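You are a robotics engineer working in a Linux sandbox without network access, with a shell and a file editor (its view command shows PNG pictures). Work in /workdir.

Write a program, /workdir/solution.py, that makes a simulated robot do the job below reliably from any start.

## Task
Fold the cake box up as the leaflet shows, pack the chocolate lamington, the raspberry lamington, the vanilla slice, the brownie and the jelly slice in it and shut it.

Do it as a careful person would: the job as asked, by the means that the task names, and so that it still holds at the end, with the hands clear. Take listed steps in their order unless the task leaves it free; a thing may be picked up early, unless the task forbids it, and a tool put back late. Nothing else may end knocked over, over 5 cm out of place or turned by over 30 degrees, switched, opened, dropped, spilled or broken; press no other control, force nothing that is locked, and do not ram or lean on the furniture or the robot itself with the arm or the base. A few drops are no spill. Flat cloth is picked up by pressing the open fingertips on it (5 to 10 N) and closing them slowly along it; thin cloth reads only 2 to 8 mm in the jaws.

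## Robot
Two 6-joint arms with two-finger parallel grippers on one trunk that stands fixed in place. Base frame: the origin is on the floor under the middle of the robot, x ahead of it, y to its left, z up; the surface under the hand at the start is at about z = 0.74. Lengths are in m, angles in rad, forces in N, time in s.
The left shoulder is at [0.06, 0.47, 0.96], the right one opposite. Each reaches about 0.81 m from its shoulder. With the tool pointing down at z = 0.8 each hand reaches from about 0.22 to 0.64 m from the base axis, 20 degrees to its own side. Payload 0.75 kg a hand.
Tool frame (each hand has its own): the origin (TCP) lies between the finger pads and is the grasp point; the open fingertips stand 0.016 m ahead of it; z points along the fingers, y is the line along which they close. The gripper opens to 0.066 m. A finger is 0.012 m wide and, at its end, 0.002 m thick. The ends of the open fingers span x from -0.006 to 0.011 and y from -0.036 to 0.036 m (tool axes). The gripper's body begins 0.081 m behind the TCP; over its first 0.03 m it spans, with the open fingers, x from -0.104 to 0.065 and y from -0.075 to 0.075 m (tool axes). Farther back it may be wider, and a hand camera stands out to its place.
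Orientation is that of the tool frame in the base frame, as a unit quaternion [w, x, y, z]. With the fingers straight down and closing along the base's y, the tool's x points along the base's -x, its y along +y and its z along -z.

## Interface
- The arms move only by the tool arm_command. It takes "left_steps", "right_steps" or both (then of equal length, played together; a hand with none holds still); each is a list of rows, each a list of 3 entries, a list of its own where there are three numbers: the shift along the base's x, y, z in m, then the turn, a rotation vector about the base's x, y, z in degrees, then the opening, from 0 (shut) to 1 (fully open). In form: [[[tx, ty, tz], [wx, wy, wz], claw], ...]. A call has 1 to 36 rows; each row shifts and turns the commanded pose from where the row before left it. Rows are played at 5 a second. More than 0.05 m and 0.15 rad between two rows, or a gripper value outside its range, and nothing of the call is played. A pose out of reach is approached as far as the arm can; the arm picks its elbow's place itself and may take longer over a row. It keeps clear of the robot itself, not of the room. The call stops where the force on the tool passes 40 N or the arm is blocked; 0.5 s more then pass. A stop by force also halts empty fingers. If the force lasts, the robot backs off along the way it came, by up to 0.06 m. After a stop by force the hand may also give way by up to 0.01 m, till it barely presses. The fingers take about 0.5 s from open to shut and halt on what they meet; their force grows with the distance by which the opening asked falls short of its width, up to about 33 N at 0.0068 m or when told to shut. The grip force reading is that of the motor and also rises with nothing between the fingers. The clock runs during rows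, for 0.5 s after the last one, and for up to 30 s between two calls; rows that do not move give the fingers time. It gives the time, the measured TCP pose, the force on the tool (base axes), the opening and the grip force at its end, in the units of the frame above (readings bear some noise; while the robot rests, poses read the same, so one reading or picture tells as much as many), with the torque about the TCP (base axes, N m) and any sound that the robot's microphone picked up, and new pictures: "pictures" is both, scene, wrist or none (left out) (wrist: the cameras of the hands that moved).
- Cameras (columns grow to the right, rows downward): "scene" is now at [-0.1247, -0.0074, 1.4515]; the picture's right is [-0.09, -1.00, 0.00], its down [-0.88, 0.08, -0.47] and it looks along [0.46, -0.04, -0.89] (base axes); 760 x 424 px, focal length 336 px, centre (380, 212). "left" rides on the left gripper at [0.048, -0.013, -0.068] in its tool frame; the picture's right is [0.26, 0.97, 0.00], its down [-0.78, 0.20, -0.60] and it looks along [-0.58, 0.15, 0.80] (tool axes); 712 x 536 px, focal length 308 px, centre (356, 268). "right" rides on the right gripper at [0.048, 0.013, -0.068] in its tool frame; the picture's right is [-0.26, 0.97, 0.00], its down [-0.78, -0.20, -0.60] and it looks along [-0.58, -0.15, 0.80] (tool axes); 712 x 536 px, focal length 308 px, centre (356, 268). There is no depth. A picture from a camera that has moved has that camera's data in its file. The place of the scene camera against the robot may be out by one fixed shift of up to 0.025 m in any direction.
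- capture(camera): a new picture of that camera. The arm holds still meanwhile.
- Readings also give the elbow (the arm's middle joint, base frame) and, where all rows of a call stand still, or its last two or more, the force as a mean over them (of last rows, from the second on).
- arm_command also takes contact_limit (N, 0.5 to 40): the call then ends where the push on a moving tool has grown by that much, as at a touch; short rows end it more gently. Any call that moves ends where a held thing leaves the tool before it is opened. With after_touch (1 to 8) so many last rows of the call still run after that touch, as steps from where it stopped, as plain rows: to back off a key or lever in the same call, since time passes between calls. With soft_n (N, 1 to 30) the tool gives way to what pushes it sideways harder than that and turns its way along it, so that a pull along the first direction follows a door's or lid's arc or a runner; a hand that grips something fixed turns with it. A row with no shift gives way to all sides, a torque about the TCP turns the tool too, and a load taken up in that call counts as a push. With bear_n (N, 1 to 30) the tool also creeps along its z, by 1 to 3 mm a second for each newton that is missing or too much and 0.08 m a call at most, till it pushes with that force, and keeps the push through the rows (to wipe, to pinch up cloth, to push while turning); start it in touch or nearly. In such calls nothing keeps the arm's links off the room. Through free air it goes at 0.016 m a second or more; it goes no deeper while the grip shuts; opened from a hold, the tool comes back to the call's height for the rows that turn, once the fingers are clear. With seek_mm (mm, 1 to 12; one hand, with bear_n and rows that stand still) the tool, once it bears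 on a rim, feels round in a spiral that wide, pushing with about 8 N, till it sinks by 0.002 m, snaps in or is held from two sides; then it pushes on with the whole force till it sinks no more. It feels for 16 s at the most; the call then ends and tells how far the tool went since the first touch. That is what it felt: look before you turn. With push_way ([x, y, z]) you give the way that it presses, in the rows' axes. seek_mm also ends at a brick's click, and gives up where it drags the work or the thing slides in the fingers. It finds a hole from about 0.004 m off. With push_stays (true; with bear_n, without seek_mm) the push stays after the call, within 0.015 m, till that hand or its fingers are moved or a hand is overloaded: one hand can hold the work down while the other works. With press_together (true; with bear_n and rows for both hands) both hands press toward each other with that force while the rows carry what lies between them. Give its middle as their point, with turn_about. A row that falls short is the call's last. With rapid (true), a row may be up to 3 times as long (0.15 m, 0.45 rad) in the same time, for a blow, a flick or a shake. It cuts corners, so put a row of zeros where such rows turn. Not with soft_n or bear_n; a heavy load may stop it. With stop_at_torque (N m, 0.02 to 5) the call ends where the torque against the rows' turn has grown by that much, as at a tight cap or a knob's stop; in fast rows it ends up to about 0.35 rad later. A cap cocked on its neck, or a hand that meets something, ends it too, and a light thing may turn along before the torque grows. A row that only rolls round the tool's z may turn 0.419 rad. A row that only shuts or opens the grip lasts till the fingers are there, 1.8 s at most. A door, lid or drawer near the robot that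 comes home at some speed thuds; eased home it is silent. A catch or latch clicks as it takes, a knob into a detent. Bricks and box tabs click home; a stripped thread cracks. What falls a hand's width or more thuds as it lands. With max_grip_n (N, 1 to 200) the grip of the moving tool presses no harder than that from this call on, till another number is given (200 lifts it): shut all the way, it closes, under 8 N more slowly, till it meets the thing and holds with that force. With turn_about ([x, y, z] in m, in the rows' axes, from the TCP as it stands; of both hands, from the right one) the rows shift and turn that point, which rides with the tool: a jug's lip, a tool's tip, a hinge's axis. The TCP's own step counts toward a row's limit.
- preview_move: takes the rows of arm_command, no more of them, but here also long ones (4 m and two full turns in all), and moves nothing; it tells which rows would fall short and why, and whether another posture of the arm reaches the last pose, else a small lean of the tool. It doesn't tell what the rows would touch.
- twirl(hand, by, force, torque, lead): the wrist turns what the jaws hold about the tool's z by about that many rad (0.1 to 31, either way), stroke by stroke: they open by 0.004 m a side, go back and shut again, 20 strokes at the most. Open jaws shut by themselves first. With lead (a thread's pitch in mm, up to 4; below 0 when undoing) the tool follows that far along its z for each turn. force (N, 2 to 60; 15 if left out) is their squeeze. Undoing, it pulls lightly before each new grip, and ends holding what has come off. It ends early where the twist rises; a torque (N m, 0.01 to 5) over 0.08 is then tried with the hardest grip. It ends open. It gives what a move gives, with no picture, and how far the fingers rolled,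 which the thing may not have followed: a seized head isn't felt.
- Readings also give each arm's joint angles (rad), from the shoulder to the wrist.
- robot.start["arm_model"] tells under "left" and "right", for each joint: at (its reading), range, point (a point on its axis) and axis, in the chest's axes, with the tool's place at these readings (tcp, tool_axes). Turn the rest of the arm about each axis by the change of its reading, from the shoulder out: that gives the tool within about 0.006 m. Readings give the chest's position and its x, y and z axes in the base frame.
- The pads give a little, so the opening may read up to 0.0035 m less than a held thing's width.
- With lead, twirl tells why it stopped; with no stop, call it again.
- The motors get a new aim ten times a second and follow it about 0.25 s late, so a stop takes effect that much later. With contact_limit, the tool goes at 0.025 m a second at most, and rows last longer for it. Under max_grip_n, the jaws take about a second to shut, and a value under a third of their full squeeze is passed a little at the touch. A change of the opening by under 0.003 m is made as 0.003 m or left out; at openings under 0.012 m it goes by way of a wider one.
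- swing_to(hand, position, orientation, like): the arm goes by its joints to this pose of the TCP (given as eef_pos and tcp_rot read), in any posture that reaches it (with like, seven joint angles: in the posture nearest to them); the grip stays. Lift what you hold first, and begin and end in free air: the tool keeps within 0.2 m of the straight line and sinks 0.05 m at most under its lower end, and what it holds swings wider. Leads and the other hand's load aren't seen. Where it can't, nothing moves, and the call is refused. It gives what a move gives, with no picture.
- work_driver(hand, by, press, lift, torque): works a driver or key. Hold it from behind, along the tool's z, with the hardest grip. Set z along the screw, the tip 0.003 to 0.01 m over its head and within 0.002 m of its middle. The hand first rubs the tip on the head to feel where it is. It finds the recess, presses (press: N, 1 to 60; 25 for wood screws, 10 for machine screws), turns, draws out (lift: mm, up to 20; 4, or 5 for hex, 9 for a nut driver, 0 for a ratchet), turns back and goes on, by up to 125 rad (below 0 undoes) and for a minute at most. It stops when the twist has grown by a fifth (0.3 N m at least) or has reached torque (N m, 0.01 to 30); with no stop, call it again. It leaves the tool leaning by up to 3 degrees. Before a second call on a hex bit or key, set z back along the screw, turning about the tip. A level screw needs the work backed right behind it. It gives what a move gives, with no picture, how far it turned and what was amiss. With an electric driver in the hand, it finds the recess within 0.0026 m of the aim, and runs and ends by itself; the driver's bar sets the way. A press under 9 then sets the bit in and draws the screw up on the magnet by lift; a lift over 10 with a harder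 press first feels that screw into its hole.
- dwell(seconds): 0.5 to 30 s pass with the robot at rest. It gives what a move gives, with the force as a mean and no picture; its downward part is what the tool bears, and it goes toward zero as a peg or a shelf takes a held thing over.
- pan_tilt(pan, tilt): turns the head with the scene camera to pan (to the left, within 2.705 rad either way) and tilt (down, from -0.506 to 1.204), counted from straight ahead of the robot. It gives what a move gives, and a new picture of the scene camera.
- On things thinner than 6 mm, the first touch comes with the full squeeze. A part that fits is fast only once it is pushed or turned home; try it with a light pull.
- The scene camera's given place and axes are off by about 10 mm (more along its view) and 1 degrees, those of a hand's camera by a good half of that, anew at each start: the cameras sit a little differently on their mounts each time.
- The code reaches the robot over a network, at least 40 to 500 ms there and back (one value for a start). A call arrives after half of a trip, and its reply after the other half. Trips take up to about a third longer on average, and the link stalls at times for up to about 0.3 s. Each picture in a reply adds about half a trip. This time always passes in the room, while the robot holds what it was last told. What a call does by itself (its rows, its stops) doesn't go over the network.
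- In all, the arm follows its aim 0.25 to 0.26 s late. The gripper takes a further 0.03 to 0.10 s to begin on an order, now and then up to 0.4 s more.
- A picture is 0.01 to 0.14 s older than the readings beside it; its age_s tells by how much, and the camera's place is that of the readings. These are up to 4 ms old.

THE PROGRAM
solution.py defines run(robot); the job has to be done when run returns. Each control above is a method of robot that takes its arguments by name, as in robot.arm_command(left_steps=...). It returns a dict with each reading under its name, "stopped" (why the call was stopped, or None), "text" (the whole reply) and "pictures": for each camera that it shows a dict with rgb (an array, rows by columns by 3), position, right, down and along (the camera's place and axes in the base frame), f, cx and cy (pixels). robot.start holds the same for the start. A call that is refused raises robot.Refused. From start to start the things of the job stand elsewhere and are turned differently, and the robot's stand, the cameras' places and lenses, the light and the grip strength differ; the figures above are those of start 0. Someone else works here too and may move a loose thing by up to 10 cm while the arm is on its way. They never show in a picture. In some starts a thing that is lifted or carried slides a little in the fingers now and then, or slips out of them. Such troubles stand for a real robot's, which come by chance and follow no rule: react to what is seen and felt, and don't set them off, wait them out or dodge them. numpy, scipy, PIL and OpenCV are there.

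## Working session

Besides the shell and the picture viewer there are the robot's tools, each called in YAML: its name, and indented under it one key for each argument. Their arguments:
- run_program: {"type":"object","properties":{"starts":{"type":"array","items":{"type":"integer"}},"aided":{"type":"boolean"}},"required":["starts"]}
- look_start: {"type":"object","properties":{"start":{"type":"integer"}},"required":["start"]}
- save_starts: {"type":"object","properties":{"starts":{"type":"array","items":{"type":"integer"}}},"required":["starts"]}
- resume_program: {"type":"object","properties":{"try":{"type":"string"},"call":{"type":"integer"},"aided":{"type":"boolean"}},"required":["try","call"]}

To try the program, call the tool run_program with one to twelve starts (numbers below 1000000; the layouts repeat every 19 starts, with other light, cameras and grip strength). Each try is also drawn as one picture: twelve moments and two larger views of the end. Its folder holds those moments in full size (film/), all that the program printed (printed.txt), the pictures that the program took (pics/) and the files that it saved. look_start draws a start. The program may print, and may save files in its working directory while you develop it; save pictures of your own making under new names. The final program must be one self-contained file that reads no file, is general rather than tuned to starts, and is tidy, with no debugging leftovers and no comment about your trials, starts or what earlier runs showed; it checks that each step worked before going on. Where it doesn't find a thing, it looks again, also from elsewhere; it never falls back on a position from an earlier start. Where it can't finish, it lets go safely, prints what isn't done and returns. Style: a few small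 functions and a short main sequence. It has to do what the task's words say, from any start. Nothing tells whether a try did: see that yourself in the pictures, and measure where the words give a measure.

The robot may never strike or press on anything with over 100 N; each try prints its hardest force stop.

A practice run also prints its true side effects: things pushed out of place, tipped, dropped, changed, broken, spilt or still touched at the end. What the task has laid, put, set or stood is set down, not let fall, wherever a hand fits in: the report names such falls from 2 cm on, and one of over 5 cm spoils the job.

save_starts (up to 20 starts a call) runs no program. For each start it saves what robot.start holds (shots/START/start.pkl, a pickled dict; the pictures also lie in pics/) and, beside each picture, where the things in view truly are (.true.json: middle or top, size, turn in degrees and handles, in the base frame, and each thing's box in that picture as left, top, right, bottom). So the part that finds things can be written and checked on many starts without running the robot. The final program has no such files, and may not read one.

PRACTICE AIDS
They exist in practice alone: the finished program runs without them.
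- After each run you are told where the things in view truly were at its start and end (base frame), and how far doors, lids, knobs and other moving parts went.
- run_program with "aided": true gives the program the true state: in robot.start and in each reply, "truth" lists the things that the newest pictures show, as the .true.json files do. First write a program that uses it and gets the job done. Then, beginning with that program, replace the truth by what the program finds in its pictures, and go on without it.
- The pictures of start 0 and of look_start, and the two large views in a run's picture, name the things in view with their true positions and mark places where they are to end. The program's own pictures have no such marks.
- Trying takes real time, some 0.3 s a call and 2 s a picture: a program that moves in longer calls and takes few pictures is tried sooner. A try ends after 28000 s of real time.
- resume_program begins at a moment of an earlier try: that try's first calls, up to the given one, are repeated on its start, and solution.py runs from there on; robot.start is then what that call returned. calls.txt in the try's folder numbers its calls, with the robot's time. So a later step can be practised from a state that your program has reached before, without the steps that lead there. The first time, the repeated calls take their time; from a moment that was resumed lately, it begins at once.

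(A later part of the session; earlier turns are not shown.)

run_program:
  starts: [38,55,49,1072,1064,1037,1062,1096,1052,1042,1024,1030]
  aided: true

```text
start 38: the program ran to its end; ended at 1496 s after 763 calls; force stops 0; side effects: none; picture: runs/077_start38/film.png
truly, at the start (base frame, m): cake box middle [0.381, 0.274, 0.741], turned 20.0 degrees; chocolate lamington middle [0.316, -0.028, 0.764], turned -70.0 degrees; cake box inside top [0.38, 0.276, 0.743], turned 20.0 degrees; raspberry lamington middle [0.343, -0.1, 0.764], turned -70.0 degrees; vanilla slice middle [0.396, 0.002, 0.763], turned -70.0 degrees; brownie middle [0.423, -0.07, 0.762], turned -70.0 degrees; jelly slice middle [0.488, 0.012, 0.763], turned -70.0 degrees; cake box left side middle [0.27, 0.233, 0.741], turned to 0.0 degrees (shut 90.0, open 0.0); cake box front wall middle [0.423, 0.158, 0.741], turned to -0.0 degrees (shut 90.0, open 0.0); cake box left front ear middle [0.312, 0.118, 0.741], turned to -0.0 degrees (shut 90.0, open 0.0); cake box wall top middle [0.434, 0.13, 0.741], turned to -0.0 degrees (shut 90.0, open 0.0); cake box inner wall middle [0.444, 0.103, 0.741], turned to -0.0 degrees (shut 90.0, open 0.0); cake box back wall middle [0.339, 0.39, 0.741], turned to -0.0 degrees (shut 90.0, open 0.0); cake box right side middle [0.492, 0.315, 0.741], turned to 0.0 degrees (shut 90.0, open 0.0); cake box left back ear middle [0.228, 0.349, 0.741], turned to 0.0 degrees (shut 90.0, open 0.0); cake box right front ear middle [0.534, 0.199, 0.741], turned to -0.0 degrees (shut 90.0, open 0.0)
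truly, at the end (base frame, m): cake box middle [0.351, 0.23, 0.741], turned 1.0 degrees; chocolate lamington middle [0.32, 0.19, 0.757], turned -176.0 degrees; cake box inside top [0.351, 0.231, 0.743], turned 1.0 degrees; raspberry lamington middle [0.386, 0.191, 0.757], turned -179.0 degrees; vanilla slice middle [0.355, 0.256, 0.756], turned 177.0 degrees; brownie middle [0.4, 0.26, 0.755], turned -179.0 degrees; jelly slice middle [0.304, 0.249, 0.756], turned -178.0 degrees; cake box lid middle [0.351, 0.235, 0.794], turned to 91.1 degrees (shut 90.0, open 0.0)
truly, parts that move: cake box left side turns from 90 (shut) to 0 (open) degrees: 0 at the start, -0.1 to 141.5 on the way, 89.2 at the end; cake box front wall turns from 90 (shut) to 0 (open) degrees: -0 at the start, -0.1 to 92.2 on the way, 89.5 at the end; cake box left front ear turns from 90 (shut) to 0 (open) degrees: -0 at the start, -16.2 to 133 on the way, 89.6 at the end; cake box wall top turns from 90 (shut) to 0 (open) degrees: -0 at the start, -0.1 to 94.4 on the way, 88.8 at the end; cake box inner wall turns from 90 (shut) to 0 (open) degrees: -0 at the start, -0 to 108.2 on the way, 90.4 at the end; cake box back wall turns from 90 (shut) to 0 (open) degrees: -0 at the start, -3.4 to 90.5 on the way, 89 at the end; cake box right side turns from 90 (shut) to 0 (open) degrees: 0 at the start, 0 to 139.5 on the way, 89.3 at the end; cake box left back ear turns from 90 (shut) to 0 (open) degrees: 0 at the start, -14.1 to 138.9 on the way, 89.5 at the end
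17:56:07
DONE
RS=89 LS=89 RFE=90 LFE=90 RBE=90 LBE=90 FW=90 WT=89 IW=90 BW=89 LID=91 FL=89 RW=100 LW=100 real 1625 cpu 72 calls 763

start 55: the program ran to its end; ended at 1545 s after 790 calls; force stops 0; side effects: none; picture: runs/077_start55/film.png
truly, at the start (base frame, m): cake box middle [0.415, 0.272, 0.741], turned -11.0 degrees; chocolate lamington middle [0.443, -0.066, 0.764], turned -164.0 degrees; cake box inside top [0.415, 0.274, 0.743], turned -11.0 degrees; raspberry lamington middle [0.369, -0.087, 0.764], turned -164.0 degrees; vanilla slice middle [0.466, -0.147, 0.763], turned -164.0 degrees; brownie middle [0.392, -0.169, 0.762], turned -164.0 degrees; jelly slice middle [0.469, -0.24, 0.763], turned -164.0 degrees; cake box front wall middle [0.39, 0.151, 0.741], turned to -0.0 degrees (shut 90.0, open 0.0); cake box wall top middle [0.385, 0.122, 0.741], turned to -0.0 degrees (shut 90.0, open 0.0); cake box left front ear middle [0.275, 0.175, 0.741], turned to -0.0 degrees (shut 90.0, open 0.0); cake box left side middle [0.299, 0.296, 0.741], turned to 0.0 degrees (shut 90.0, open 0.0); cake box inner wall middle [0.379, 0.093, 0.741], turned to -0.0 degrees (shut 90.0, open 0.0); cake box right front ear middle [0.506, 0.129, 0.741], turned to -0.0 degrees (shut 90.0, open 0.0); cake box right side middle [0.531, 0.249, 0.741], turned to 0.0 degrees (shut 90.0, open 0.0); cake box back wall middle [0.439, 0.393, 0.741], turned to -0.0 degrees (shut 90.0, open 0.0); cake box left back ear middle [0.323, 0.416, 0.741], turned to 0.0 degrees (shut 90.0, open 0.0)
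truly, at the end (base frame, m): cake box middle [0.327, 0.12, 0.741], turned 7.0 degrees; chocolate lamington middle [0.296, 0.076, 0.757], turned -173.0 degrees; cake box inside top [0.326, 0.122, 0.743], turned 7.0 degrees; raspberry lamington middle [0.362, 0.087, 0.757], turned -173.0 degrees; vanilla slice middle [0.326, 0.147, 0.756], turned -167.0 degrees; brownie middle [0.37, 0.152, 0.755], turned -173.0 degrees; jelly slice middle [0.275, 0.146, 0.756], turned -173.0 degrees; cake board middle [0.43, -0.158, 0.745], turned -164.0 degrees
truly, parts that move: cake box front wall turns from 90 (shut) to 0 (open) degrees: -0 at the start, -0 to 92.2 on the way, 89.5 at the end; cake box wall top turns from 90 (shut) to 0 (open) degrees: -0 at the start, -0 to 95.4 on the way, 90.2 at the end; cake box left front ear turns from 90 (shut) to 0 (open) degrees: -0 at the start, -11.3 to 135.1 on the way, 89.6 at the end; cake box left side turns from 90 (shut) to 0 (open) degrees: 0 at the start, -0.1 to 139.1 on the way, 89.4 at the end; cake box inner wall turns from 90 (shut) to 0 (open) degrees: -0 at the start, -0 to 108.4 on the way, 89 at the end; cake box right front ear turns from 90 (shut) to 0 (open) degrees: -0 at the start, -12.3 to 132.3 on the way, 89.6 at the end; cake box right side turns from 90 (shut) to 0 (open) degrees: 0 at the start, -0.1 to 139.7 on the way, 89.4 at the end; cake box back wall turns from 90 (shut) to 0 (open) degrees: -0 at the start, -2.9 to 90.5 on the way, 88.7 at the end
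17:55:38
DONE
RS=89 LS=89 RFE=90 LFE=90 RBE=89 LBE=89 FW=90 WT=90 IW=89 BW=89 LID=92 FL=88 RW=100 LW=99 real 1727 cpu 69 calls 790

start 49: the program ran to its end; ended at 1286 s after 721 calls; force stops 1, the hardest at 40 N; side effects: none; picture: runs/077_start49/film.png
truly, at the start (base frame, m): cake box middle [0.4, 0.2, 0.741], turned -11.0 degrees; chocolate lamington middle [0.451, -0.136, 0.764], turned -54.0 degrees; cake box inside top [0.401, 0.202, 0.743], turned -11.0 degrees; raspberry lamington middle [0.496, -0.199, 0.764], turned -54.0 degrees; vanilla slice middle [0.519, -0.086, 0.763], turned -54.0 degrees; brownie middle [0.565, -0.149, 0.762], turned -54.0 degrees; jelly slice middle [0.606, -0.052, 0.763], turned -54.0 degrees; cake board middle [0.542, -0.117, 0.745], turned -54.0 degrees; cake box inner wall middle [0.366, 0.021, 0.741], turned to -0.0 degrees (shut 90.0, open 0.0); cake box wall top middle [0.371, 0.05, 0.741], turned to -0.0 degrees (shut 90.0, open 0.0); cake box front wall middle [0.377, 0.079, 0.741], turned to -0.0 degrees (shut 90.0, open 0.0); cake box right front ear middle [0.493, 0.057, 0.741], turned to -0.0 degrees (shut 90.0, open 0.0); cake box left front ear middle [0.261, 0.102, 0.741], turned to -0.0 degrees (shut 90.0, open 0.0); cake box left side middle [0.284, 0.222, 0.741], turned to 0.0 degrees (shut 90.0, open 0.0); cake box left back ear middle [0.308, 0.343, 0.741], turned to 0.0 degrees (shut 90.0, open 0.0); cake box right side middle [0.516, 0.177, 0.741], turned to 0.0 degrees (shut 90.0, open 0.0)
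truly, at the end (base frame, m): cake box middle [0.333, 0.015, 0.741], turned -10.0 degrees; cake box inside top [0.333, 0.016, 0.743], turned -10.0 degrees; cake box wall top middle [0.316, -0.077, 0.795], turned to 89.6 degrees (shut 90.0, open 0.0); cake box front wall middle [0.315, -0.081, 0.768], turned to 89.5 degrees (shut 90.0, open 0.0)
truly, parts that move: cake box inner wall turns from 90 (shut) to 0 (open) degrees: -0 at the start, -0 to 111.4 on the way, 89.6 at the end; cake box wall top turns from 90 (shut) to 0 (open) degrees: -0 at the start, -0 to 95.7 on the way, 89.6 at the end; cake box front wall turns from 90 (shut) to 0 (open) degrees: -0 at the start, -0.2 to 92.3 on the way, 89.5 at the end; cake box right front ear turns from 90 (shut) to 0 (open) degrees: -0 at the start, -13.6 to 133.6 on the way, 89.6 at the end; cake box left front ear turns from 90 (shut) to 0 (open) degrees: -0 at the start, -13.4 to 135.4 on the way, 89.6 at the end; cake box left side turns from 90 (shut) to 0 (open) degrees: 0 at the start, 0 to 140.2 on the way, 89.4 at the end; cake box left back ear turns from 90 (shut) to 0 (open) degrees: 0 at the start, -11.5 to 138.6 on the way, 89.5 at the end; cake box right side turns from 90 (shut) to 0 (open) degrees: 0 at the start, -0.1 to 140.3 on the way, 89.4 at the end
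17:55:39
DONE
RS=89 LS=89 RFE=90 LFE=90 RBE=90 LBE=90 FW=90 WT=90 IW=90 BW=88 LID=93 FL=87 RW=100 LW=101 real 1560 cpu 54 calls 721

start 1072: the program ran to its end; ended at 1358 s after 751 calls; force stops 1, the hardest at 40 N; side effects: none; picture: runs/077_start1072/film.png
truly, at the start (base frame, m): cake box middle [0.381, 0.265, 0.741], turned -4.0 degrees; chocolate lamington middle [0.304, -0.041, 0.764], turned -103.0 degrees; cake box inside top [0.381, 0.266, 0.743], turned -4.0 degrees; raspberry lamington middle [0.286, -0.116, 0.764], turned -103.0 degrees; vanilla slice middle [0.387, -0.06, 0.763], turned -103.0 degrees; brownie middle [0.369, -0.135, 0.762], turned -103.0 degrees; jelly slice middle [0.469, -0.104, 0.763], turned -103.0 degrees; cake board middle [0.378, -0.097, 0.745], turned -103.0 degrees; cake box left front ear middle [0.253, 0.151, 0.741], turned to -0.0 degrees (shut 90.0, open 0.0); cake box front wall middle [0.371, 0.142, 0.741], turned to -0.0 degrees (shut 90.0, open 0.0); cake box wall top middle [0.369, 0.112, 0.741], turned to -0.0 degrees (shut 90.0, open 0.0); cake box inner wall middle [0.367, 0.082, 0.741], turned to -0.0 degrees (shut 90.0, open 0.0); cake box left side middle [0.263, 0.274, 0.741], turned to 0.0 degrees (shut 90.0, open 0.0); cake box right front ear middle [0.489, 0.133, 0.741], turned to -0.0 degrees (shut 90.0, open 0.0); cake box right side middle [0.498, 0.255, 0.741], turned to 0.0 degrees (shut 90.0, open 0.0); cake box left back ear middle [0.272, 0.396, 0.741], turned to 0.0 degrees (shut 90.0, open 0.0)
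truly, at the end (base frame, m): cake box middle [0.355, 0.158, 0.741], turned 17.0 degrees; chocolate lamington middle [0.335, 0.109, 0.757], turned -163.0 degrees; cake box inside top [0.355, 0.16, 0.743], turned 17.0 degrees; raspberry lamington middle [0.398, 0.132, 0.757], turned -164.0 degrees; vanilla slice middle [0.348, 0.185, 0.756], turned -163.0 degrees; brownie middle [0.394, 0.198, 0.755], turned -162.0 degrees; jelly slice middle [0.301, 0.169, 0.756], turned -163.0 degrees; cake box right back ear middle [0.387, 0.266, 0.768], turned to 89.5 degrees (shut 90.0, open 0.0); cake box back wall middle [0.326, 0.251, 0.768], turned to 87.8 degrees (shut 90.0, open 0.0)
truly, parts that move: cake box left front ear turns from 90 (shut) to 0 (open) degrees: -0 at the start, -8.8 to 134.6 on the way, 89.6 at the end; cake box front wall turns from 90 (shut) to 0 (open) degrees: -0 at the start, -0.6 to 92.2 on the way, 89.5 at the end; cake box wall top turns from 90 (shut) to 0 (open) degrees: -0 at the start, -0 to 97.1 on the way, 90.2 at the end; cake box inner wall turns from 90 (shut) to 0 (open) degrees: -0 at the start, -0 to 109.1 on the way, 89 at the end; cake box left side turns from 90 (shut) to 0 (open) degrees: 0 at the start, -0.1 to 138.3 on the way, 89.6 at the end; cake box right front ear turns from 90 (shut) to 0 (open) degrees: -0 at the start, -12.7 to 133.1 on the way, 89.6 at the end; cake box right side turns from 90 (shut) to 0 (open) degrees: 0 at the start, -0.1 to 139.9 on the way, 89.6 at the end; cake box left back ear turns from 90 (shut) to 0 (open) degrees: 0 at the start, -7.5 to 139.5 on the way, 89.4 at the end
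17:56:06
DONE
RS=90 LS=90 RFE=90 LFE=90 RBE=90 LBE=89 FW=90 WT=90 IW=89 BW=88 LID=94 FL=86 RW=101 LW=100 real 1573 cpu 67 calls 751

start 1064: the program ran to its end; ended at 1368 s after 783 calls; force stops 2, the hardest at 45 N; side effects: none; picture: runs/077_start1064/film.png
truly, at the start (base frame, m): cake box middle [0.381, 0.274, 0.741], turned 20.0 degrees; chocolate lamington middle [0.316, -0.028, 0.764], turned -70.0 degrees; cake box inside top [0.38, 0.276, 0.743], turned 20.0 degrees; raspberry lamington middle [0.343, -0.1, 0.764], turned -70.0 degrees; vanilla slice middle [0.396, 0.002, 0.763], turned -70.0 degrees; brownie middle [0.423, -0.07, 0.762], turned -70.0 degrees; jelly slice middle [0.488, 0.012, 0.763], turned -70.0 degrees; cake board middle [0.409, -0.034, 0.745], turned -70.0 degrees; cake box left front ear middle [0.312, 0.118, 0.741], turned to -0.0 degrees (shut 90.0, open 0.0); cake box inner wall middle [0.444, 0.103, 0.741], turned to -0.0 degrees (shut 90.0, open 0.0); cake box wall top middle [0.434, 0.13, 0.741], turned to -0.0 degrees (shut 90.0, open 0.0); cake box left side middle [0.27, 0.233, 0.741], turned to 0.0 degrees (shut 90.0, open 0.0); cake box front wall middle [0.423, 0.158, 0.741], turned to -0.0 degrees (shut 90.0, open 0.0); cake box left back ear middle [0.228, 0.349, 0.741], turned to 0.0 degrees (shut 90.0, open 0.0); cake box back wall middle [0.339, 0.39, 0.741], turned to -0.0 degrees (shut 90.0, open 0.0); cake box right front ear middle [0.534, 0.199, 0.741], turned to -0.0 degrees (shut 90.0, open 0.0)
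truly, at the end (base frame, m): cake box middle [0.36, 0.229, 0.741], turned -1.0 degrees; chocolate lamington middle [0.329, 0.189, 0.757], turned 179.0 degrees; cake box inside top [0.36, 0.231, 0.743], turned -1.0 degrees; raspberry lamington middle [0.391, 0.19, 0.757], turned 179.0 degrees; vanilla slice middle [0.357, 0.258, 0.756], turned 179.0 degrees; jelly slice middle [0.311, 0.259, 0.756], turned 180.0 degrees; cake box back wall middle [0.361, 0.326, 0.768], turned to 89.9 degrees (shut 90.0, open 0.0); cake box left back ear middle [0.299, 0.323, 0.768], turned to 89.6 degrees (shut 90.0, open 0.0); cake box lid middle [0.36, 0.234, 0.791], turned to 92.1 degrees (shut 90.0, open 0.0); cake box left lid wing middle [0.277, 0.232, 0.77], turned to 100.3 degrees (shut 90.0, open 0.0)
truly, parts that move: cake box left front ear turns from 90 (shut) to 0 (open) degrees: -0 at the start, -2.1 to 131.4 on the way, 89.6 at the end; cake box inner wall turns from 90 (shut) to 0 (open) degrees: -0 at the start, -0 to 108.8 on the way, 94.5 at the end; cake box wall top turns from 90 (shut) to 0 (open) degrees: -0 at the start, -0 to 84.8 on the way, 84.7 at the end; cake box left side turns from 90 (shut) to 0 (open) degrees: 0 at the start, -0.2 to 135.6 on the way, 89.5 at the end; cake box front wall turns from 90 (shut) to 0 (open) degrees: -0 at the start, -4 to 93.2 on the way, 89.5 at the end; cake box left back ear turns from 90 (shut) to 0 (open) degrees: 0 at the start, -2.4 to 142.6 on the way, 89.6 at the end; cake box back wall turns from 90 (shut) to 0 (open) degrees: -0 at the start, -23 to 90.5 on the way, 89.9 at the end; cake box right front ear turns from 90 (shut) to 0 (open) degrees: -0 at the start, -10.4 to 132.3 on the way, 89.6 at the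 end
17:55:38
DONE
RS=90 LS=90 RFE=90 LFE=90 RBE=90 LBE=90 FW=90 WT=85 IW=94 BW=90 LID=92 FL=88 RW=101 LW=100 real 1534 cpu 74 calls 783

start 1037: the program ran to its end; ended at 1389 s after 716 calls; force stops 1, the hardest at 40 N; side effects: none; picture: runs/077_start1037/film.png
truly, at the start (base frame, m): cake box middle [0.4, 0.2, 0.741], turned -11.0 degrees; chocolate lamington middle [0.451, -0.136, 0.764], turned -54.0 degrees; cake box inside top [0.401, 0.202, 0.743], turned -11.0 degrees; raspberry lamington middle [0.496, -0.199, 0.764], turned -54.0 degrees; vanilla slice middle [0.519, -0.086, 0.763], turned -54.0 degrees; brownie middle [0.565, -0.149, 0.762], turned -54.0 degrees; jelly slice middle [0.606, -0.052, 0.763], turned -54.0 degrees; cake box inner wall middle [0.366, 0.021, 0.741], turned to -0.0 degrees (shut 90.0, open 0.0); cake box left front ear middle [0.261, 0.102, 0.741], turned to -0.0 degrees (shut 90.0, open 0.0); cake box wall top middle [0.371, 0.05, 0.741], turned to -0.0 degrees (shut 90.0, open 0.0); cake box front wall middle [0.377, 0.079, 0.741], turned to -0.0 degrees (shut 90.0, open 0.0); cake board middle [0.542, -0.117, 0.745], turned -54.0 degrees; cake box left side middle [0.284, 0.222, 0.741], turned to 0.0 degrees (shut 90.0, open 0.0); cake box right front ear middle [0.493, 0.057, 0.741], turned to -0.0 degrees (shut 90.0, open 0.0); cake box left back ear middle [0.308, 0.343, 0.741], turned to 0.0 degrees (shut 90.0, open 0.0); cake box right side middle [0.516, 0.177, 0.741], turned to 0.0 degrees (shut 90.0, open 0.0)
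truly, at the end (base frame, m): cake box middle [0.344, 0.064, 0.741], turned -4.0 degrees; cake box inside top [0.344, 0.066, 0.743], turned -4.0 degrees
truly, parts that move: cake box inner wall turns from 90 (shut) to 0 (open) degrees: -0 at the start, -0 to 108.5 on the way, 88.5 at the end; cake box left front ear turns from 90 (shut) to 0 (open) degrees: -0 at the start, -9.1 to 137.2 on the way, 89.6 at the end; cake box wall top turns from 90 (shut) to 0 (open) degrees: -0 at the start, -0 to 97.1 on the way, 90.7 at the end; cake box front wall turns from 90 (shut) to 0 (open) degrees: -0 at the start, -0.2 to 91.9 on the way, 89.5 at the end; cake box left side turns from 90 (shut) to 0 (open) degrees: 0 at the start, 0 to 138.4 on the way, 89.3 at the end; cake box right front ear turns from 90 (shut) to 0 (open) degrees: -0 at the start, -20.3 to 133.3 on the way, 89.6 at the end; cake box left back ear turns from 90 (shut) to 0 (open) degrees: 0 at the start, -7.7 to 140 on the way, 89.4 at the end; cake box right side turns from 90 (shut) to 0 (open) degrees: 0 at the start, 0 to 143.2 on the way, 89.3 at the end
17:55:51
DONE
RS=89 LS=89 RFE=90 LFE=90 RBE=90 LBE=89 FW=90 WT=91 IW=88 BW=88 LID=93 FL=87 RW=100 LW=100 real 1615 cpu 53 calls 716

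start 1062: the program ran to its end; ended at 1493 s after 895 calls; force stops 2, the hardest at 59 N; side effects: none; picture: runs/077_start1062/film.png
truly, at the start (base frame, m): cake box middle [0.415, 0.272, 0.741], turned -11.0 degrees; chocolate lamington middle [0.443, -0.066, 0.764], turned -164.0 degrees; cake box inside top [0.415, 0.274, 0.743], turned -11.0 degrees; raspberry lamington middle [0.369, -0.087, 0.764], turned -164.0 degrees; vanilla slice middle [0.466, -0.147, 0.763], turned -164.0 degrees; brownie middle [0.392, -0.169, 0.762], turned -164.0 degrees; jelly slice middle [0.469, -0.24, 0.763], turned -164.0 degrees; cake board middle [0.43, -0.158, 0.745], turned -164.0 degrees; cake box left front ear middle [0.275, 0.175, 0.741], turned to -0.0 degrees (shut 90.0, open 0.0); cake box front wall middle [0.39, 0.151, 0.741], turned to -0.0 degrees (shut 90.0, open 0.0); cake box wall top middle [0.385, 0.122, 0.741], turned to -0.0 degrees (shut 90.0, open 0.0); cake box inner wall middle [0.379, 0.093, 0.741], turned to -0.0 degrees (shut 90.0, open 0.0); cake box left side middle [0.299, 0.296, 0.741], turned to 0.0 degrees (shut 90.0, open 0.0); cake box right front ear middle [0.506, 0.129, 0.741], turned to -0.0 degrees (shut 90.0, open 0.0); cake box right side middle [0.531, 0.249, 0.741], turned to 0.0 degrees (shut 90.0, open 0.0); cake box left back ear middle [0.323, 0.416, 0.741], turned to 0.0 degrees (shut 90.0, open 0.0)
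truly, at the end (base frame, m): cake box middle [0.339, 0.112, 0.741], turned 7.0 degrees; chocolate lamington middle [0.304, 0.068, 0.757], turned -174.0 degrees; raspberry lamington middle [0.377, 0.075, 0.757], turned -172.0 degrees; vanilla slice middle [0.342, 0.141, 0.756], turned -163.0 degrees; brownie middle [0.385, 0.145, 0.755], turned -170.0 degrees; jelly slice middle [0.289, 0.135, 0.756], turned -173.0 degrees; cake board middle [0.43, -0.158, 0.745], turned -164.0 degrees
truly, parts that move: cake box left front ear turns from 90 (shut) to 0 (open) degrees: -0 at the start, -6 to 133.1 on the way, 89.6 at the end; cake box front wall turns from 90 (shut) to 0 (open) degrees: -0 at the start, -3.6 to 92.5 on the way, 89.5 at the end; cake box wall top turns from 90 (shut) to 0 (open) degrees: -0 at the start, -0 to 95.4 on the way, 90.6 at the end; cake box inner wall turns from 90 (shut) to 0 (open) degrees: -0 at the start, -0 to 108.7 on the way, 88.6 at the end; cake box left side turns from 90 (shut) to 0 (open) degrees: 0 at the start, -0.1 to 137.4 on the way, 89.4 at the end; cake box right front ear turns from 90 (shut) to 0 (open) degrees: -0 at the start, -14.5 to 132.1 on the way, 89.6 at the end; cake box right side turns from 90 (shut) to 0 (open) degrees: 0 at the start, -0.3 to 140.7 on the way, 89.4 at the end; cake box left back ear turns from 90 (shut) to 0 (open) degrees: 0 at the start, -5.6 to 142 on the way, 89.4 at the end
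17:55:52
DONE
RS=89 LS=89 RFE=90 LFE=90 RBE=89 LBE=89 FW=90 WT=91 IW=89 BW=88 LID=93 FL=87 RW=100 LW=101 real 1683 cpu 85 calls 895

start 1096: the program ran to its end; ended at 1715 s after 812 calls; force stops 3, the hardest at 47 N; side effects: none; picture: runs/077_start1096/film.png
truly, at the start (base frame, m): cake box middle [0.43, 0.323, 0.741], turned -15.0 degrees; chocolate lamington middle [0.491, -0.108, 0.764], turned 53.0 degrees; cake box inside top [0.43, 0.325, 0.743], turned -15.0 degrees; raspberry lamington middle [0.538, -0.046, 0.764], turned 53.0 degrees; vanilla slice middle [0.424, -0.056, 0.763], turned 53.0 degrees; brownie middle [0.47, 0.005, 0.762], turned 53.0 degrees; jelly slice middle [0.366, 0.017, 0.763], turned 53.0 degrees; cake board middle [0.447, -0.026, 0.745], turned 53.0 degrees; cake box front wall middle [0.398, 0.204, 0.741], turned to -0.0 degrees (shut 90.0, open 0.0); cake box left side middle [0.315, 0.354, 0.741], turned to 0.0 degrees (shut 90.0, open 0.0); cake box wall top middle [0.39, 0.175, 0.741], turned to -0.0 degrees (shut 90.0, open 0.0); cake box left front ear middle [0.284, 0.236, 0.741], turned to -0.0 degrees (shut 90.0, open 0.0); cake box inner wall middle [0.382, 0.147, 0.741], turned to -0.0 degrees (shut 90.0, open 0.0); cake box right side middle [0.544, 0.293, 0.741], turned to 0.0 degrees (shut 90.0, open 0.0); cake box back wall middle [0.461, 0.443, 0.741], turned to -0.0 degrees (shut 90.0, open 0.0); cake box right front ear middle [0.512, 0.175, 0.741], turned to -0.0 degrees (shut 90.0, open 0.0)
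truly, at the end (base frame, m): cake box middle [0.346, 0.237, 0.741], turned 7.0 degrees; chocolate lamington middle [0.316, 0.198, 0.757], turned 7.0 degrees; cake box inside top [0.346, 0.238, 0.743], turned 7.0 degrees; raspberry lamington middle [0.386, 0.192, 0.757], turned 7.0 degrees; vanilla slice middle [0.348, 0.263, 0.756], turned 5.0 degrees; brownie middle [0.386, 0.267, 0.755], turned 9.0 degrees; jelly slice middle [0.293, 0.257, 0.756], turned 7.0 degrees; cake box right back ear middle [0.397, 0.337, 0.768], turned to 89.6 degrees (shut 90.0, open 0.0); cake box back wall middle [0.335, 0.333, 0.768], turned to 89.6 degrees (shut 90.0, open 0.0); cake box lid middle [0.346, 0.242, 0.792], turned to 92.1 degrees (shut 90.0, open 0.0); cake box right side middle [0.437, 0.247, 0.768], turned to 89.4 degrees (shut 90.0, open 0.0)
truly, parts that move: cake box front wall turns from 90 (shut) to 0 (open) degrees: -0 at the start, -0.1 to 91.5 on the way, 89.5 at the end; cake box left side turns from 90 (shut) to 0 (open) degrees: 0 at the start, -0.1 to 142.9 on the way, 89.4 at the end; cake box wall top turns from 90 (shut) to 0 (open) degrees: -0 at the start, -0 to 91.8 on the way, 90.1 at the end; cake box left front ear turns from 90 (shut) to 0 (open) degrees: -0 at the start, -16.6 to 134.8 on the way, 89.6 at the end; cake box inner wall turns from 90 (shut) to 0 (open) degrees: -0 at the start, -0 to 108.8 on the way, 89.1 at the end; cake box right side turns from 90 (shut) to 0 (open) degrees: 0 at the start, -0.1 to 138.5 on the way, 89.4 at the end; cake box back wall turns from 90 (shut) to 0 (open) degrees: -0 at the start, -2.9 to 90.5 on the way, 89.6 at the end; cake box right front ear turns from 90 (shut) to 0 (open) degrees: -0 at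 the start, -9.3 to 134.1 on the way, 89.6 at the end
17:56:05
DONE
RS=89 LS=89 RFE=90 LFE=90 RBE=90 LBE=89 FW=90 WT=90 IW=89 BW=90 LID=92 FL=88 RW=100 LW=101 real 1844 cpu 87 calls 812

start 1052: the program ran to its end; ended at 1546 s after 707 calls; force stops 0; side effects: none; picture: runs/077_start1052/film.png
truly, at the start (base frame, m): cake box middle [0.422, 0.206, 0.741], turned 18.0 degrees; chocolate lamington middle [0.419, -0.337, 0.764], turned -10.0 degrees; cake box inside top [0.422, 0.208, 0.743], turned 18.0 degrees; raspberry lamington middle [0.495, -0.35, 0.764], turned -10.0 degrees; vanilla slice middle [0.434, -0.253, 0.763], turned -10.0 degrees; brownie middle [0.51, -0.267, 0.762], turned -10.0 degrees; jelly slice middle [0.472, -0.169, 0.763], turned -10.0 degrees; cake board middle [0.471, -0.26, 0.745], turned -10.0 degrees; cake box left front ear middle [0.347, 0.054, 0.741], turned to -0.0 degrees (shut 90.0, open 0.0); cake box left side middle [0.31, 0.17, 0.741], turned to 0.0 degrees (shut 90.0, open 0.0); cake box front wall middle [0.459, 0.089, 0.741], turned to -0.0 degrees (shut 90.0, open 0.0); cake box wall top middle [0.469, 0.06, 0.741], turned to -0.0 degrees (shut 90.0, open 0.0); cake box inner wall middle [0.477, 0.032, 0.741], turned to -0.0 degrees (shut 90.0, open 0.0); cake box left back ear middle [0.273, 0.287, 0.741], turned to 0.0 degrees (shut 90.0, open 0.0); cake box right front ear middle [0.572, 0.125, 0.741], turned to -0.0 degrees (shut 90.0, open 0.0); cake box back wall middle [0.385, 0.324, 0.741], turned to -0.0 degrees (shut 90.0, open 0.0)
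truly, at the end (base frame, m): cake box middle [0.349, 0.056, 0.741], turned -9.0 degrees; cake box inside top [0.349, 0.058, 0.743], turned -9.0 degrees; cake board middle [0.471, -0.26, 0.745], turned -10.0 degrees
truly, parts that move: cake box left front ear turns from 90 (shut) to 0 (open) degrees: -0 at the start, -15.2 to 132 on the way, 89.6 at the end; cake box left side turns from 90 (shut) to 0 (open) degrees: 0 at the start, 0 to 140.9 on the way, 89.4 at the end; cake box front wall turns from 90 (shut) to 0 (open) degrees: -0 at the start, -1.4 to 92.3 on the way, 89.5 at the end; cake box wall top turns from 90 (shut) to 0 (open) degrees: -0 at the start, -0 to 96.5 on the way, 89.4 at the end; cake box inner wall turns from 90 (shut) to 0 (open) degrees: -0 at the start, -0 to 108.4 on the way, 89.9 at the end; cake box left back ear turns from 90 (shut) to 0 (open) degrees: 0 at the start, -13 to 137.8 on the way, 89.6 at the end; cake box right front ear turns from 90 (shut) to 0 (open) degrees: -0 at the start, -16.3 to 132.5 on the way, 89.6 at the end; cake box back wall turns from 90 (shut) to 0 (open) degrees: -0 at the start, -2.8 to 90.5 on the way, 87.8 at the end
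17:56:07
DONE
RS=89 LS=89 RFE=90 LFE=90 RBE=90 LBE=90 FW=90 WT=89 IW=90 BW=88 LID=93 FL=86 RW=100 LW=100 real 1703 cpu 52 calls 707

start 1042: the program ran to its end; ended at 1429 s after 735 calls; force stops 4, the hardest at 46 N; side effects: none; picture: runs/077_start1042/film.png
truly, at the start (base frame, m): cake box middle [0.343, 0.17, 0.741], turned 9.0 degrees; chocolate lamington middle [0.384, -0.314, 0.764], turned -17.0 degrees; cake box inside top [0.343, 0.171, 0.743], turned 9.0 degrees; raspberry lamington middle [0.458, -0.336, 0.764], turned -17.0 degrees; vanilla slice middle [0.408, -0.232, 0.763], turned -17.0 degrees; brownie middle [0.482, -0.255, 0.762], turned -17.0 degrees; jelly slice middle [0.456, -0.153, 0.763], turned -17.0 degrees; cake box wall top middle [0.368, 0.018, 0.741], turned to -0.0 degrees (shut 90.0, open 0.0); cake box front wall middle [0.363, 0.048, 0.741], turned to -0.0 degrees (shut 90.0, open 0.0); cake box inner wall middle [0.372, -0.011, 0.741], turned to -0.0 degrees (shut 90.0, open 0.0); cake box left front ear middle [0.246, 0.03, 0.741], turned to -0.0 degrees (shut 90.0, open 0.0); cake box right front ear middle [0.479, 0.068, 0.741], turned to -0.0 degrees (shut 90.0, open 0.0); cake box left side middle [0.227, 0.151, 0.741], turned to 0.0 degrees (shut 90.0, open 0.0); cake board middle [0.445, -0.243, 0.745], turned -17.0 degrees; cake box right side middle [0.46, 0.189, 0.741], turned to 0.0 degrees (shut 90.0, open 0.0); cake box back wall middle [0.324, 0.291, 0.741], turned to -0.0 degrees (shut 90.0, open 0.0)
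truly, at the end (base frame, m): cake box middle [0.366, 0.063, 0.741], turned -8.0 degrees; cake box inside top [0.366, 0.065, 0.743], turned -8.0 degrees; cake board middle [0.445, -0.243, 0.745], turned -17.0 degrees; potted basil middle [0.757, 0.661, 0.88], turned -111.0 degrees
truly, parts that move: cake box wall top turns from 90 (shut) to 0 (open) degrees: -0 at the start, -0.1 to 97.1 on the way, 88.9 at the end; cake box front wall turns from 90 (shut) to 0 (open) degrees: -0 at the start, -0 to 91.4 on the way, 89.5 at the end; cake box inner wall turns from 90 (shut) to 0 (open) degrees: -0 at the start, -0 to 108.5 on the way, 90.3 at the end; cake box left front ear turns from 90 (shut) to 0 (open) degrees: -0 at the start, -18.3 to 138.7 on the way, 89.6 at the end; cake box right front ear turns from 90 (shut) to 0 (open) degrees: -0 at the start, -15.5 to 133.1 on the way, 89.6 at the end; cake box left side turns from 90 (shut) to 0 (open) degrees: 0 at the start, -0.1 to 142.3 on the way, 89.4 at the end; cake box right side turns from 90 (shut) to 0 (open) degrees: 0 at the start, -0.1 to 141.1 on the way, 89.3 at the end; cake box back wall turns from 90 (shut) to 0 (open) degrees: -0 at the start, -3.1 to 90.5 on the way, 90.2 at the end
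17:55:51
DONE
RS=89 LS=89 RFE=90 LFE=90 RBE=90 LBE=90 FW=90 WT=89 IW=90 BW=90 LID=91 FL=89 RW=100 LW=100 real 1640 cpu 63 calls 735

start 1024: the program ran to its end; ended at 1443 s after 815 calls; force stops 0; side effects: none; picture: runs/077_start1024/film.png
truly, at the start (base frame, m): cake box middle [0.415, 0.272, 0.741], turned -11.0 degrees; chocolate lamington middle [0.443, -0.066, 0.764], turned -164.0 degrees; cake box inside top [0.415, 0.274, 0.743], turned -11.0 degrees; raspberry lamington middle [0.369, -0.087, 0.764], turned -164.0 degrees; vanilla slice middle [0.466, -0.147, 0.763], turned -164.0 degrees; brownie middle [0.392, -0.169, 0.762], turned -164.0 degrees; jelly slice middle [0.469, -0.24, 0.763], turned -164.0 degrees; cake box front wall middle [0.39, 0.151, 0.741], turned to -0.0 degrees (shut 90.0, open 0.0); cake box right side middle [0.531, 0.249, 0.741], turned to 0.0 degrees (shut 90.0, open 0.0); cake box wall top middle [0.385, 0.122, 0.741], turned to -0.0 degrees (shut 90.0, open 0.0); cake box right front ear middle [0.506, 0.129, 0.741], turned to -0.0 degrees (shut 90.0, open 0.0); cake box inner wall middle [0.379, 0.093, 0.741], turned to -0.0 degrees (shut 90.0, open 0.0); cake box left side middle [0.299, 0.296, 0.741], turned to 0.0 degrees (shut 90.0, open 0.0); cake board middle [0.43, -0.158, 0.745], turned -164.0 degrees; cake box left front ear middle [0.275, 0.175, 0.741], turned to -0.0 degrees (shut 90.0, open 0.0); cake box back wall middle [0.439, 0.393, 0.741], turned to -0.0 degrees (shut 90.0, open 0.0)
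truly, at the end (base frame, m): cake box middle [0.357, 0.063, 0.741], turned 17.0 degrees; chocolate lamington middle [0.331, 0.017, 0.757], turned 16.0 degrees; cake box inside top [0.356, 0.064, 0.743], turned 17.0 degrees; raspberry lamington middle [0.395, 0.034, 0.757], turned 15.0 degrees; vanilla slice middle [0.348, 0.095, 0.756], turned 19.0 degrees; brownie middle [0.395, 0.106, 0.755], turned -163.0 degrees; jelly slice middle [0.301, 0.078, 0.756], turned -163.0 degrees; cake board middle [0.431, -0.162, 0.745], turned -164.0 degrees
truly, parts that move: cake box front wall turns from 90 (shut) to 0 (open) degrees: -0 at the start, -1.6 to 92.5 on the way, 89.5 at the end; cake box right side turns from 90 (shut) to 0 (open) degrees: 0 at the start, -0.1 to 142.9 on the way, 89.5 at the end; cake box wall top turns from 90 (shut) to 0 (open) degrees: -0 at the start, -0 to 90.9 on the way, 85.4 at the end; cake box right front ear turns from 90 (shut) to 0 (open) degrees: -0 at the start, -19.5 to 132.8 on the way, 89.6 at the end; cake box inner wall turns from 90 (shut) to 0 (open) degrees: -0 at the start, -0 to 108.6 on the way, 93.8 at the end; cake box left side turns from 90 (shut) to 0 (open) degrees: 0 at the start, -0.1 to 139 on the way, 89.5 at the end; cake box left front ear turns from 90 (shut) to 0 (open) degrees: -0 at the start, -10.9 to 134.4 on the way, 89.6 at the end; cake box back wall turns from 90 (shut) to 0 (open) degrees: -0 at the start, -6.6 to 90.5 on the way, 88.5 at the end
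17:55:52
DONE
RS=90 LS=90 RFE=90 LFE=90 RBE=90 LBE=89 FW=90 WT=85 IW=94 BW=88 LID=93 FL=87 RW=100 LW=100 real 1641 cpu 68 calls 815

start 1030: the program ran to its end; ended at 526 s after 272 calls; force stops 0; side effects: none; picture: runs/077_start1030/film.png
truly, at the start (base frame, m): cake box middle [0.328, 0.269, 0.741], turned 0.0 degrees; chocolate lamington middle [0.514, -0.019, 0.764], turned 176.0 degrees; cake box inside top [0.328, 0.271, 0.743], turned 0.0 degrees; raspberry lamington middle [0.437, -0.014, 0.764], turned 176.0 degrees; vanilla slice middle [0.508, -0.104, 0.763], turned 176.0 degrees; brownie middle [0.431, -0.099, 0.762], turned 176.0 degrees; jelly slice middle [0.478, -0.192, 0.763], turned 176.0 degrees; cake board middle [0.47, -0.101, 0.745], turned 176.0 degrees; cake box inner wall middle [0.328, 0.086, 0.741], turned to -0.0 degrees (shut 90.0, open 0.0); cake box wall top middle [0.328, 0.116, 0.741], turned to -0.0 degrees (shut 90.0, open 0.0); cake box front wall middle [0.328, 0.146, 0.741], turned to -0.0 degrees (shut 90.0, open 0.0); cake box right side middle [0.446, 0.269, 0.741], turned to 0.0 degrees (shut 90.0, open 0.0); cake box right front ear middle [0.446, 0.146, 0.741], turned to -0.0 degrees (shut 90.0, open 0.0); cake box left side middle [0.21, 0.269, 0.741], turned to 0.0 degrees (shut 90.0, open 0.0); cake box back wall middle [0.328, 0.392, 0.741], turned to -0.0 degrees (shut 90.0, open 0.0); cake box left front ear middle [0.21, 0.146, 0.741], turned to -0.0 degrees (shut 90.0, open 0.0)
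truly, at the end (base frame, m): cake box middle [0.387, 0.457, 0.742], turned 2.0 degrees; chocolate lamington middle [0.514, -0.019, 0.764], turned 176.0 degrees; cake box inside top [0.387, 0.458, 0.743], turned 2.0 degrees; raspberry lamington middle [0.437, -0.014, 0.764], turned 176.0 degrees; vanilla slice middle [0.508, -0.104, 0.763], turned 176.0 degrees; brownie middle [0.431, -0.099, 0.762], turned 176.0 degrees; jelly slice middle [0.478, -0.192, 0.763], turned 176.0 degrees; cake box inner wall middle [0.391, 0.321, 0.809], turned to 1.4 degrees (shut 90.0, open 0.0); cake box wall top middle [0.391, 0.32, 0.779], turned to 51.5 degrees (shut 90.0, open 0.0); cake box front wall middle [0.39, 0.34, 0.759], turned to 40.1 degrees (shut 90.0, open 0.0); cake box left front ear middle [0.321, 0.356, 0.774], turned to 78.4 degrees (shut 90.0, open 0.0); cake box right side middle [0.485, 0.459, 0.767], turned to 76.9 degrees (shut 90.0, open 0.0); cake box left side middle [0.29, 0.454, 0.768], turned to 77.2 degrees (shut 90.0, open 0.0); leaflet middle [0.649, 0.306, 0.873], turned -96.0 degrees; cake box back wall middle [0.384, 0.58, 0.742], turned to -0.0 degrees (shut 90.0, open 0.0); cake box left back ear middle [0.286, 0.577, 0.767], turned to -0.9 degrees (shut 90.0, open 0.0)
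truly, parts that move: cake box inner wall turns from 90 (shut) to 0 (open) degrees: -0 at the start, -0 to 9.4 on the way, 1.4 at the end; cake box wall top turns from 90 (shut) to 0 (open) degrees: -0 at the start, -0 to 98 on the way, 51.5 at the end; cake box front wall turns from 90 (shut) to 0 (open) degrees: -0 at the start, -0.1 to 91.4 on the way, 40.1 at the end; cake box right side turns from 90 (shut) to 0 (open) degrees: 0 at the start, 0 to 144 on the way, 76.9 at the end; cake box right front ear turns from 90 (shut) to 0 (open) degrees: -0 at the start, -18.9 to 133 on the way, 79.1 at the end; cake box left side turns from 90 (shut) to 0 (open) degrees: 0 at the start, -0.3 to 138.4 on the way, 77.2 at the end; cake box back wall turns from 90 (shut) to 0 (open) degrees: -0 at the start, -2.8 to 0.5 on the way, -0 at the end; cake box left front ear turns from 90 (shut) to 0 (open) degrees: -0 at the start, -9.3 to 131.7 on the way, 78.4 at the end
17:55:39
FAILED the front wall has sprung out of its slots
RS=77 LS=77 RFE=79 LFE=78 RBE=-7 FW=40 WT=52 real 674 cpu 21 calls 272
```

```bash
cd /workdir; mkdir -p old/ctx16b; cp c*.py old/ctx16b; grep -A40 "STEP crease_top" runs/077_start1030/log.txt | cut -c1-2200
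```

```text
STEP crease_top () 221
arrange [393.1 342.4] -> [393.1 342.4] 0 [0]
 <223 s0.98 b3,-4 y-1 LID=0~-4> <224 l0.97 b3,-3 y-1 BW=-0~3 LID=0~-5>top  [229](0,-128,43 w2 g14 F5,-7,-1 b2,-2,0 y-1 LS=82 LFE=81 BW=0) [230](-0,-130,44 w3 g15 F4,-5,0 b-0,-5,0 y0 LS=81 FW=53 WT=11 IW=3) [231](-0,-130,46 w4 g14 F4,-3,2 b1,-6,0 y0 FW=55 WT=30 IW=8) [232](-1,-131,44 w4 g13 F2,-1,8 b1,-6,0 y0 FW=52 WT=61) [234](-1,-131,50 w3 g12 F-4,3,1 b-3,-12,1 y1 LS=79 FW=58 WT=41 IW=2)judge 890:53,39,2 732:53,21,1 709:54,11,9 917:53,46,-7
 <238 s0.98 l0.93 b3,-4 y-0 RS=77~77 LS=79~80 RFE=79~79 LFE=79~79 RBE=-7~-6 FW=52~53 WT=38~46 IW=1~-7 LID=0~-5>
STEP lock_front () 238
arrange [388.5 333.9] -> [388.5 333.9] 2 [0]
 <240 s0.98 b3,-4 y-0 WT=38~46 IW=1~-7 LID=0~-5> <241 l0.98 b3,-4 y0 WT=38~46 IW=1~-7 LID=0~-5>lock  [245](-0,-175,106 w66 g0 F-3,1,-0 b3,-4,0 y0 LFE=79 FW=52 WT=38) [251](2,-49,64 w66 g0 F0,-0,2 b4,100,-1 y-1 RFE=81 LFE=81 FW=61 WT=41) [252](-2,-39,44 w63 g0 F-4,3,1 b2,115,0 y-1 FW=57) [253](0,-32,54 w60 g0 F0,-1,-5 b2,120,0 y-1 RFE=79 LFE=79) [254](1,-43,41 w60 g0 F1,-0,4 b2,120,0 y-1 FW=52 WT=39) [255](-0,-35,49 w60 g0 F1,-1,-4 b3,123,0 y0 ) [256](-1,-42,39 w60 g0 F1,-1,3 b3,123,0 y0 ) [257](-5,-46,29 w53 g0 F-0,-1,3 b3,123,0 y0 ) [258](-7,-53,24 w44 g0 F-0,-1,2 b3,123,0 y0 ) [259](-8,-60,18 w34 g0 F2,-2,1 b3,123,0 y0 ) [260](-9,-67,13 w22 g0 F3,-2,-2 b3,123,0 y0 ) [261](-9,-78,15 w10 g0 F5,-3,-4 b3,123,0 y0 )rock  [263](-9,-82,17 w0 g26 F4,-4,-0 b3,123,0 y0 FW=40 WT=64 IW=7)rock  [264](-9,-81,16 w0 g26 F4,-2,1 b3,123,0 y0 FW=33 WT=80 IW=9)rock  [265](-7,-81,18 w0 g26 F3,-1,2 b3,123,0 y0 FW=29 WT=92)rock  [266](-6,-83,19 w0 g26 F0,-0,4 b3,123,0 y0 FW=26 WT=98)judge 596:56,54,60 534:102,71,107 576:68,59,79 591:55,44,30 -555:55,48,-6
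 <272 s0.92 l0.87 b2,20 y-0 RS=77~78 LS=77~79 RFE=79~79 LFE=78~79 RBE=-7~-6 FW=40~56 WT=52~54 IW=1~60 BW=-0~4 LID=0~-4>
STEP lock_front () 272
```

```bash
cd /workdir && python3 - <<'EOF'
import glob,re
for d in sorted(glob.glob('runs/077_start*')+glob.glob('runs/070_start*')):
    t=open(d+'/log.txt').read(); out=[]
    for part in t.split('\nSTEP ')[1:]:
        head=part.split('\n')[0].split(' ')[0]+str(re.findall(r"'(.*?)'",part.split('\n')[0])[:1])
        for m in re.finditer(r'\[(\d+)\] stopped in row \d+ \((\w+) hand\): (the force on the tool passed its limit at (\d+)|.{25})',part): 
            if 'held thing' not in m[3]: out.append(f'{head}@{m[1]}:{m[4] or m[3]}')
        if 'OOR' in part: out.append(head+':OOR')
        if 'ASTRAY' in part or 'BACK' in part or 'rethink' in part: out.append(head+':ASTRAY/BACK')
    steps=[p.split('\n')[0].rsplit(' ',1)[0] for p in t.split('\nSTEP ')[1:]]
    rep=[s for s in set(steps) if steps.count(s)>1 and 'pack' not in s]
    print(d[5:],*out,rep)
EOF
```

```text
070_start13 tip_over['back wall']@397:40 []
070_start2 []
070_start38 []
070_start39 put_up_side['right side']:OOR tip_over['back wall']@340:40 fold_flap['right lid wing']:OOR []
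070_start42 []
070_start43 []
070_start44 put_up_side['right side']:OOR tip_over['back wall']@386:40 []
070_start45 fold_flap['right lid wing']:OOR []
070_start46 put_up_side['left side']@129:60 []
070_start49 ['lock_front ()']
070_start54 tip_over['back wall']@393:40 tip_over['back wall']@394:40 []
070_start55 fold_flap['lid flap']@425:40 []
077_start1024 put_up_side['left side']:ASTRAY/BACK shut[]:OOR ["put_up_side ('left side',)"]
077_start1030 ['lock_front ()']
077_start1037 fold_flap['lid flap']@403:40 []
077_start1042 tip_over['back wall']@379:44 tip_over['back wall']@380:44 tip_over['back wall']@381:46 fold_flap['right lid wing']@394:40 ["tip_over ('front wall', 87, 25)"]
077_start1052 []
077_start1062 put_up_side['left side']@169:59 tip_over['back wall']@369:41 ["put_up_side ('left side',)"]
077_start1064 lock_front[]@332:45 lock_front[]@333:40 ["put_up_side ('left side',)"]
077_start1072 fold_flap['lid flap']@397:40 []
077_start1096 tip_over['back wall']@351:40 tip_over['back wall']@353:40 tip_over['back wall']@354:47 []
077_start38 []
077_start49 tip_over['back wall']@347:40 ["fold_ear ('right back ear',)"]
077_start55 []
```

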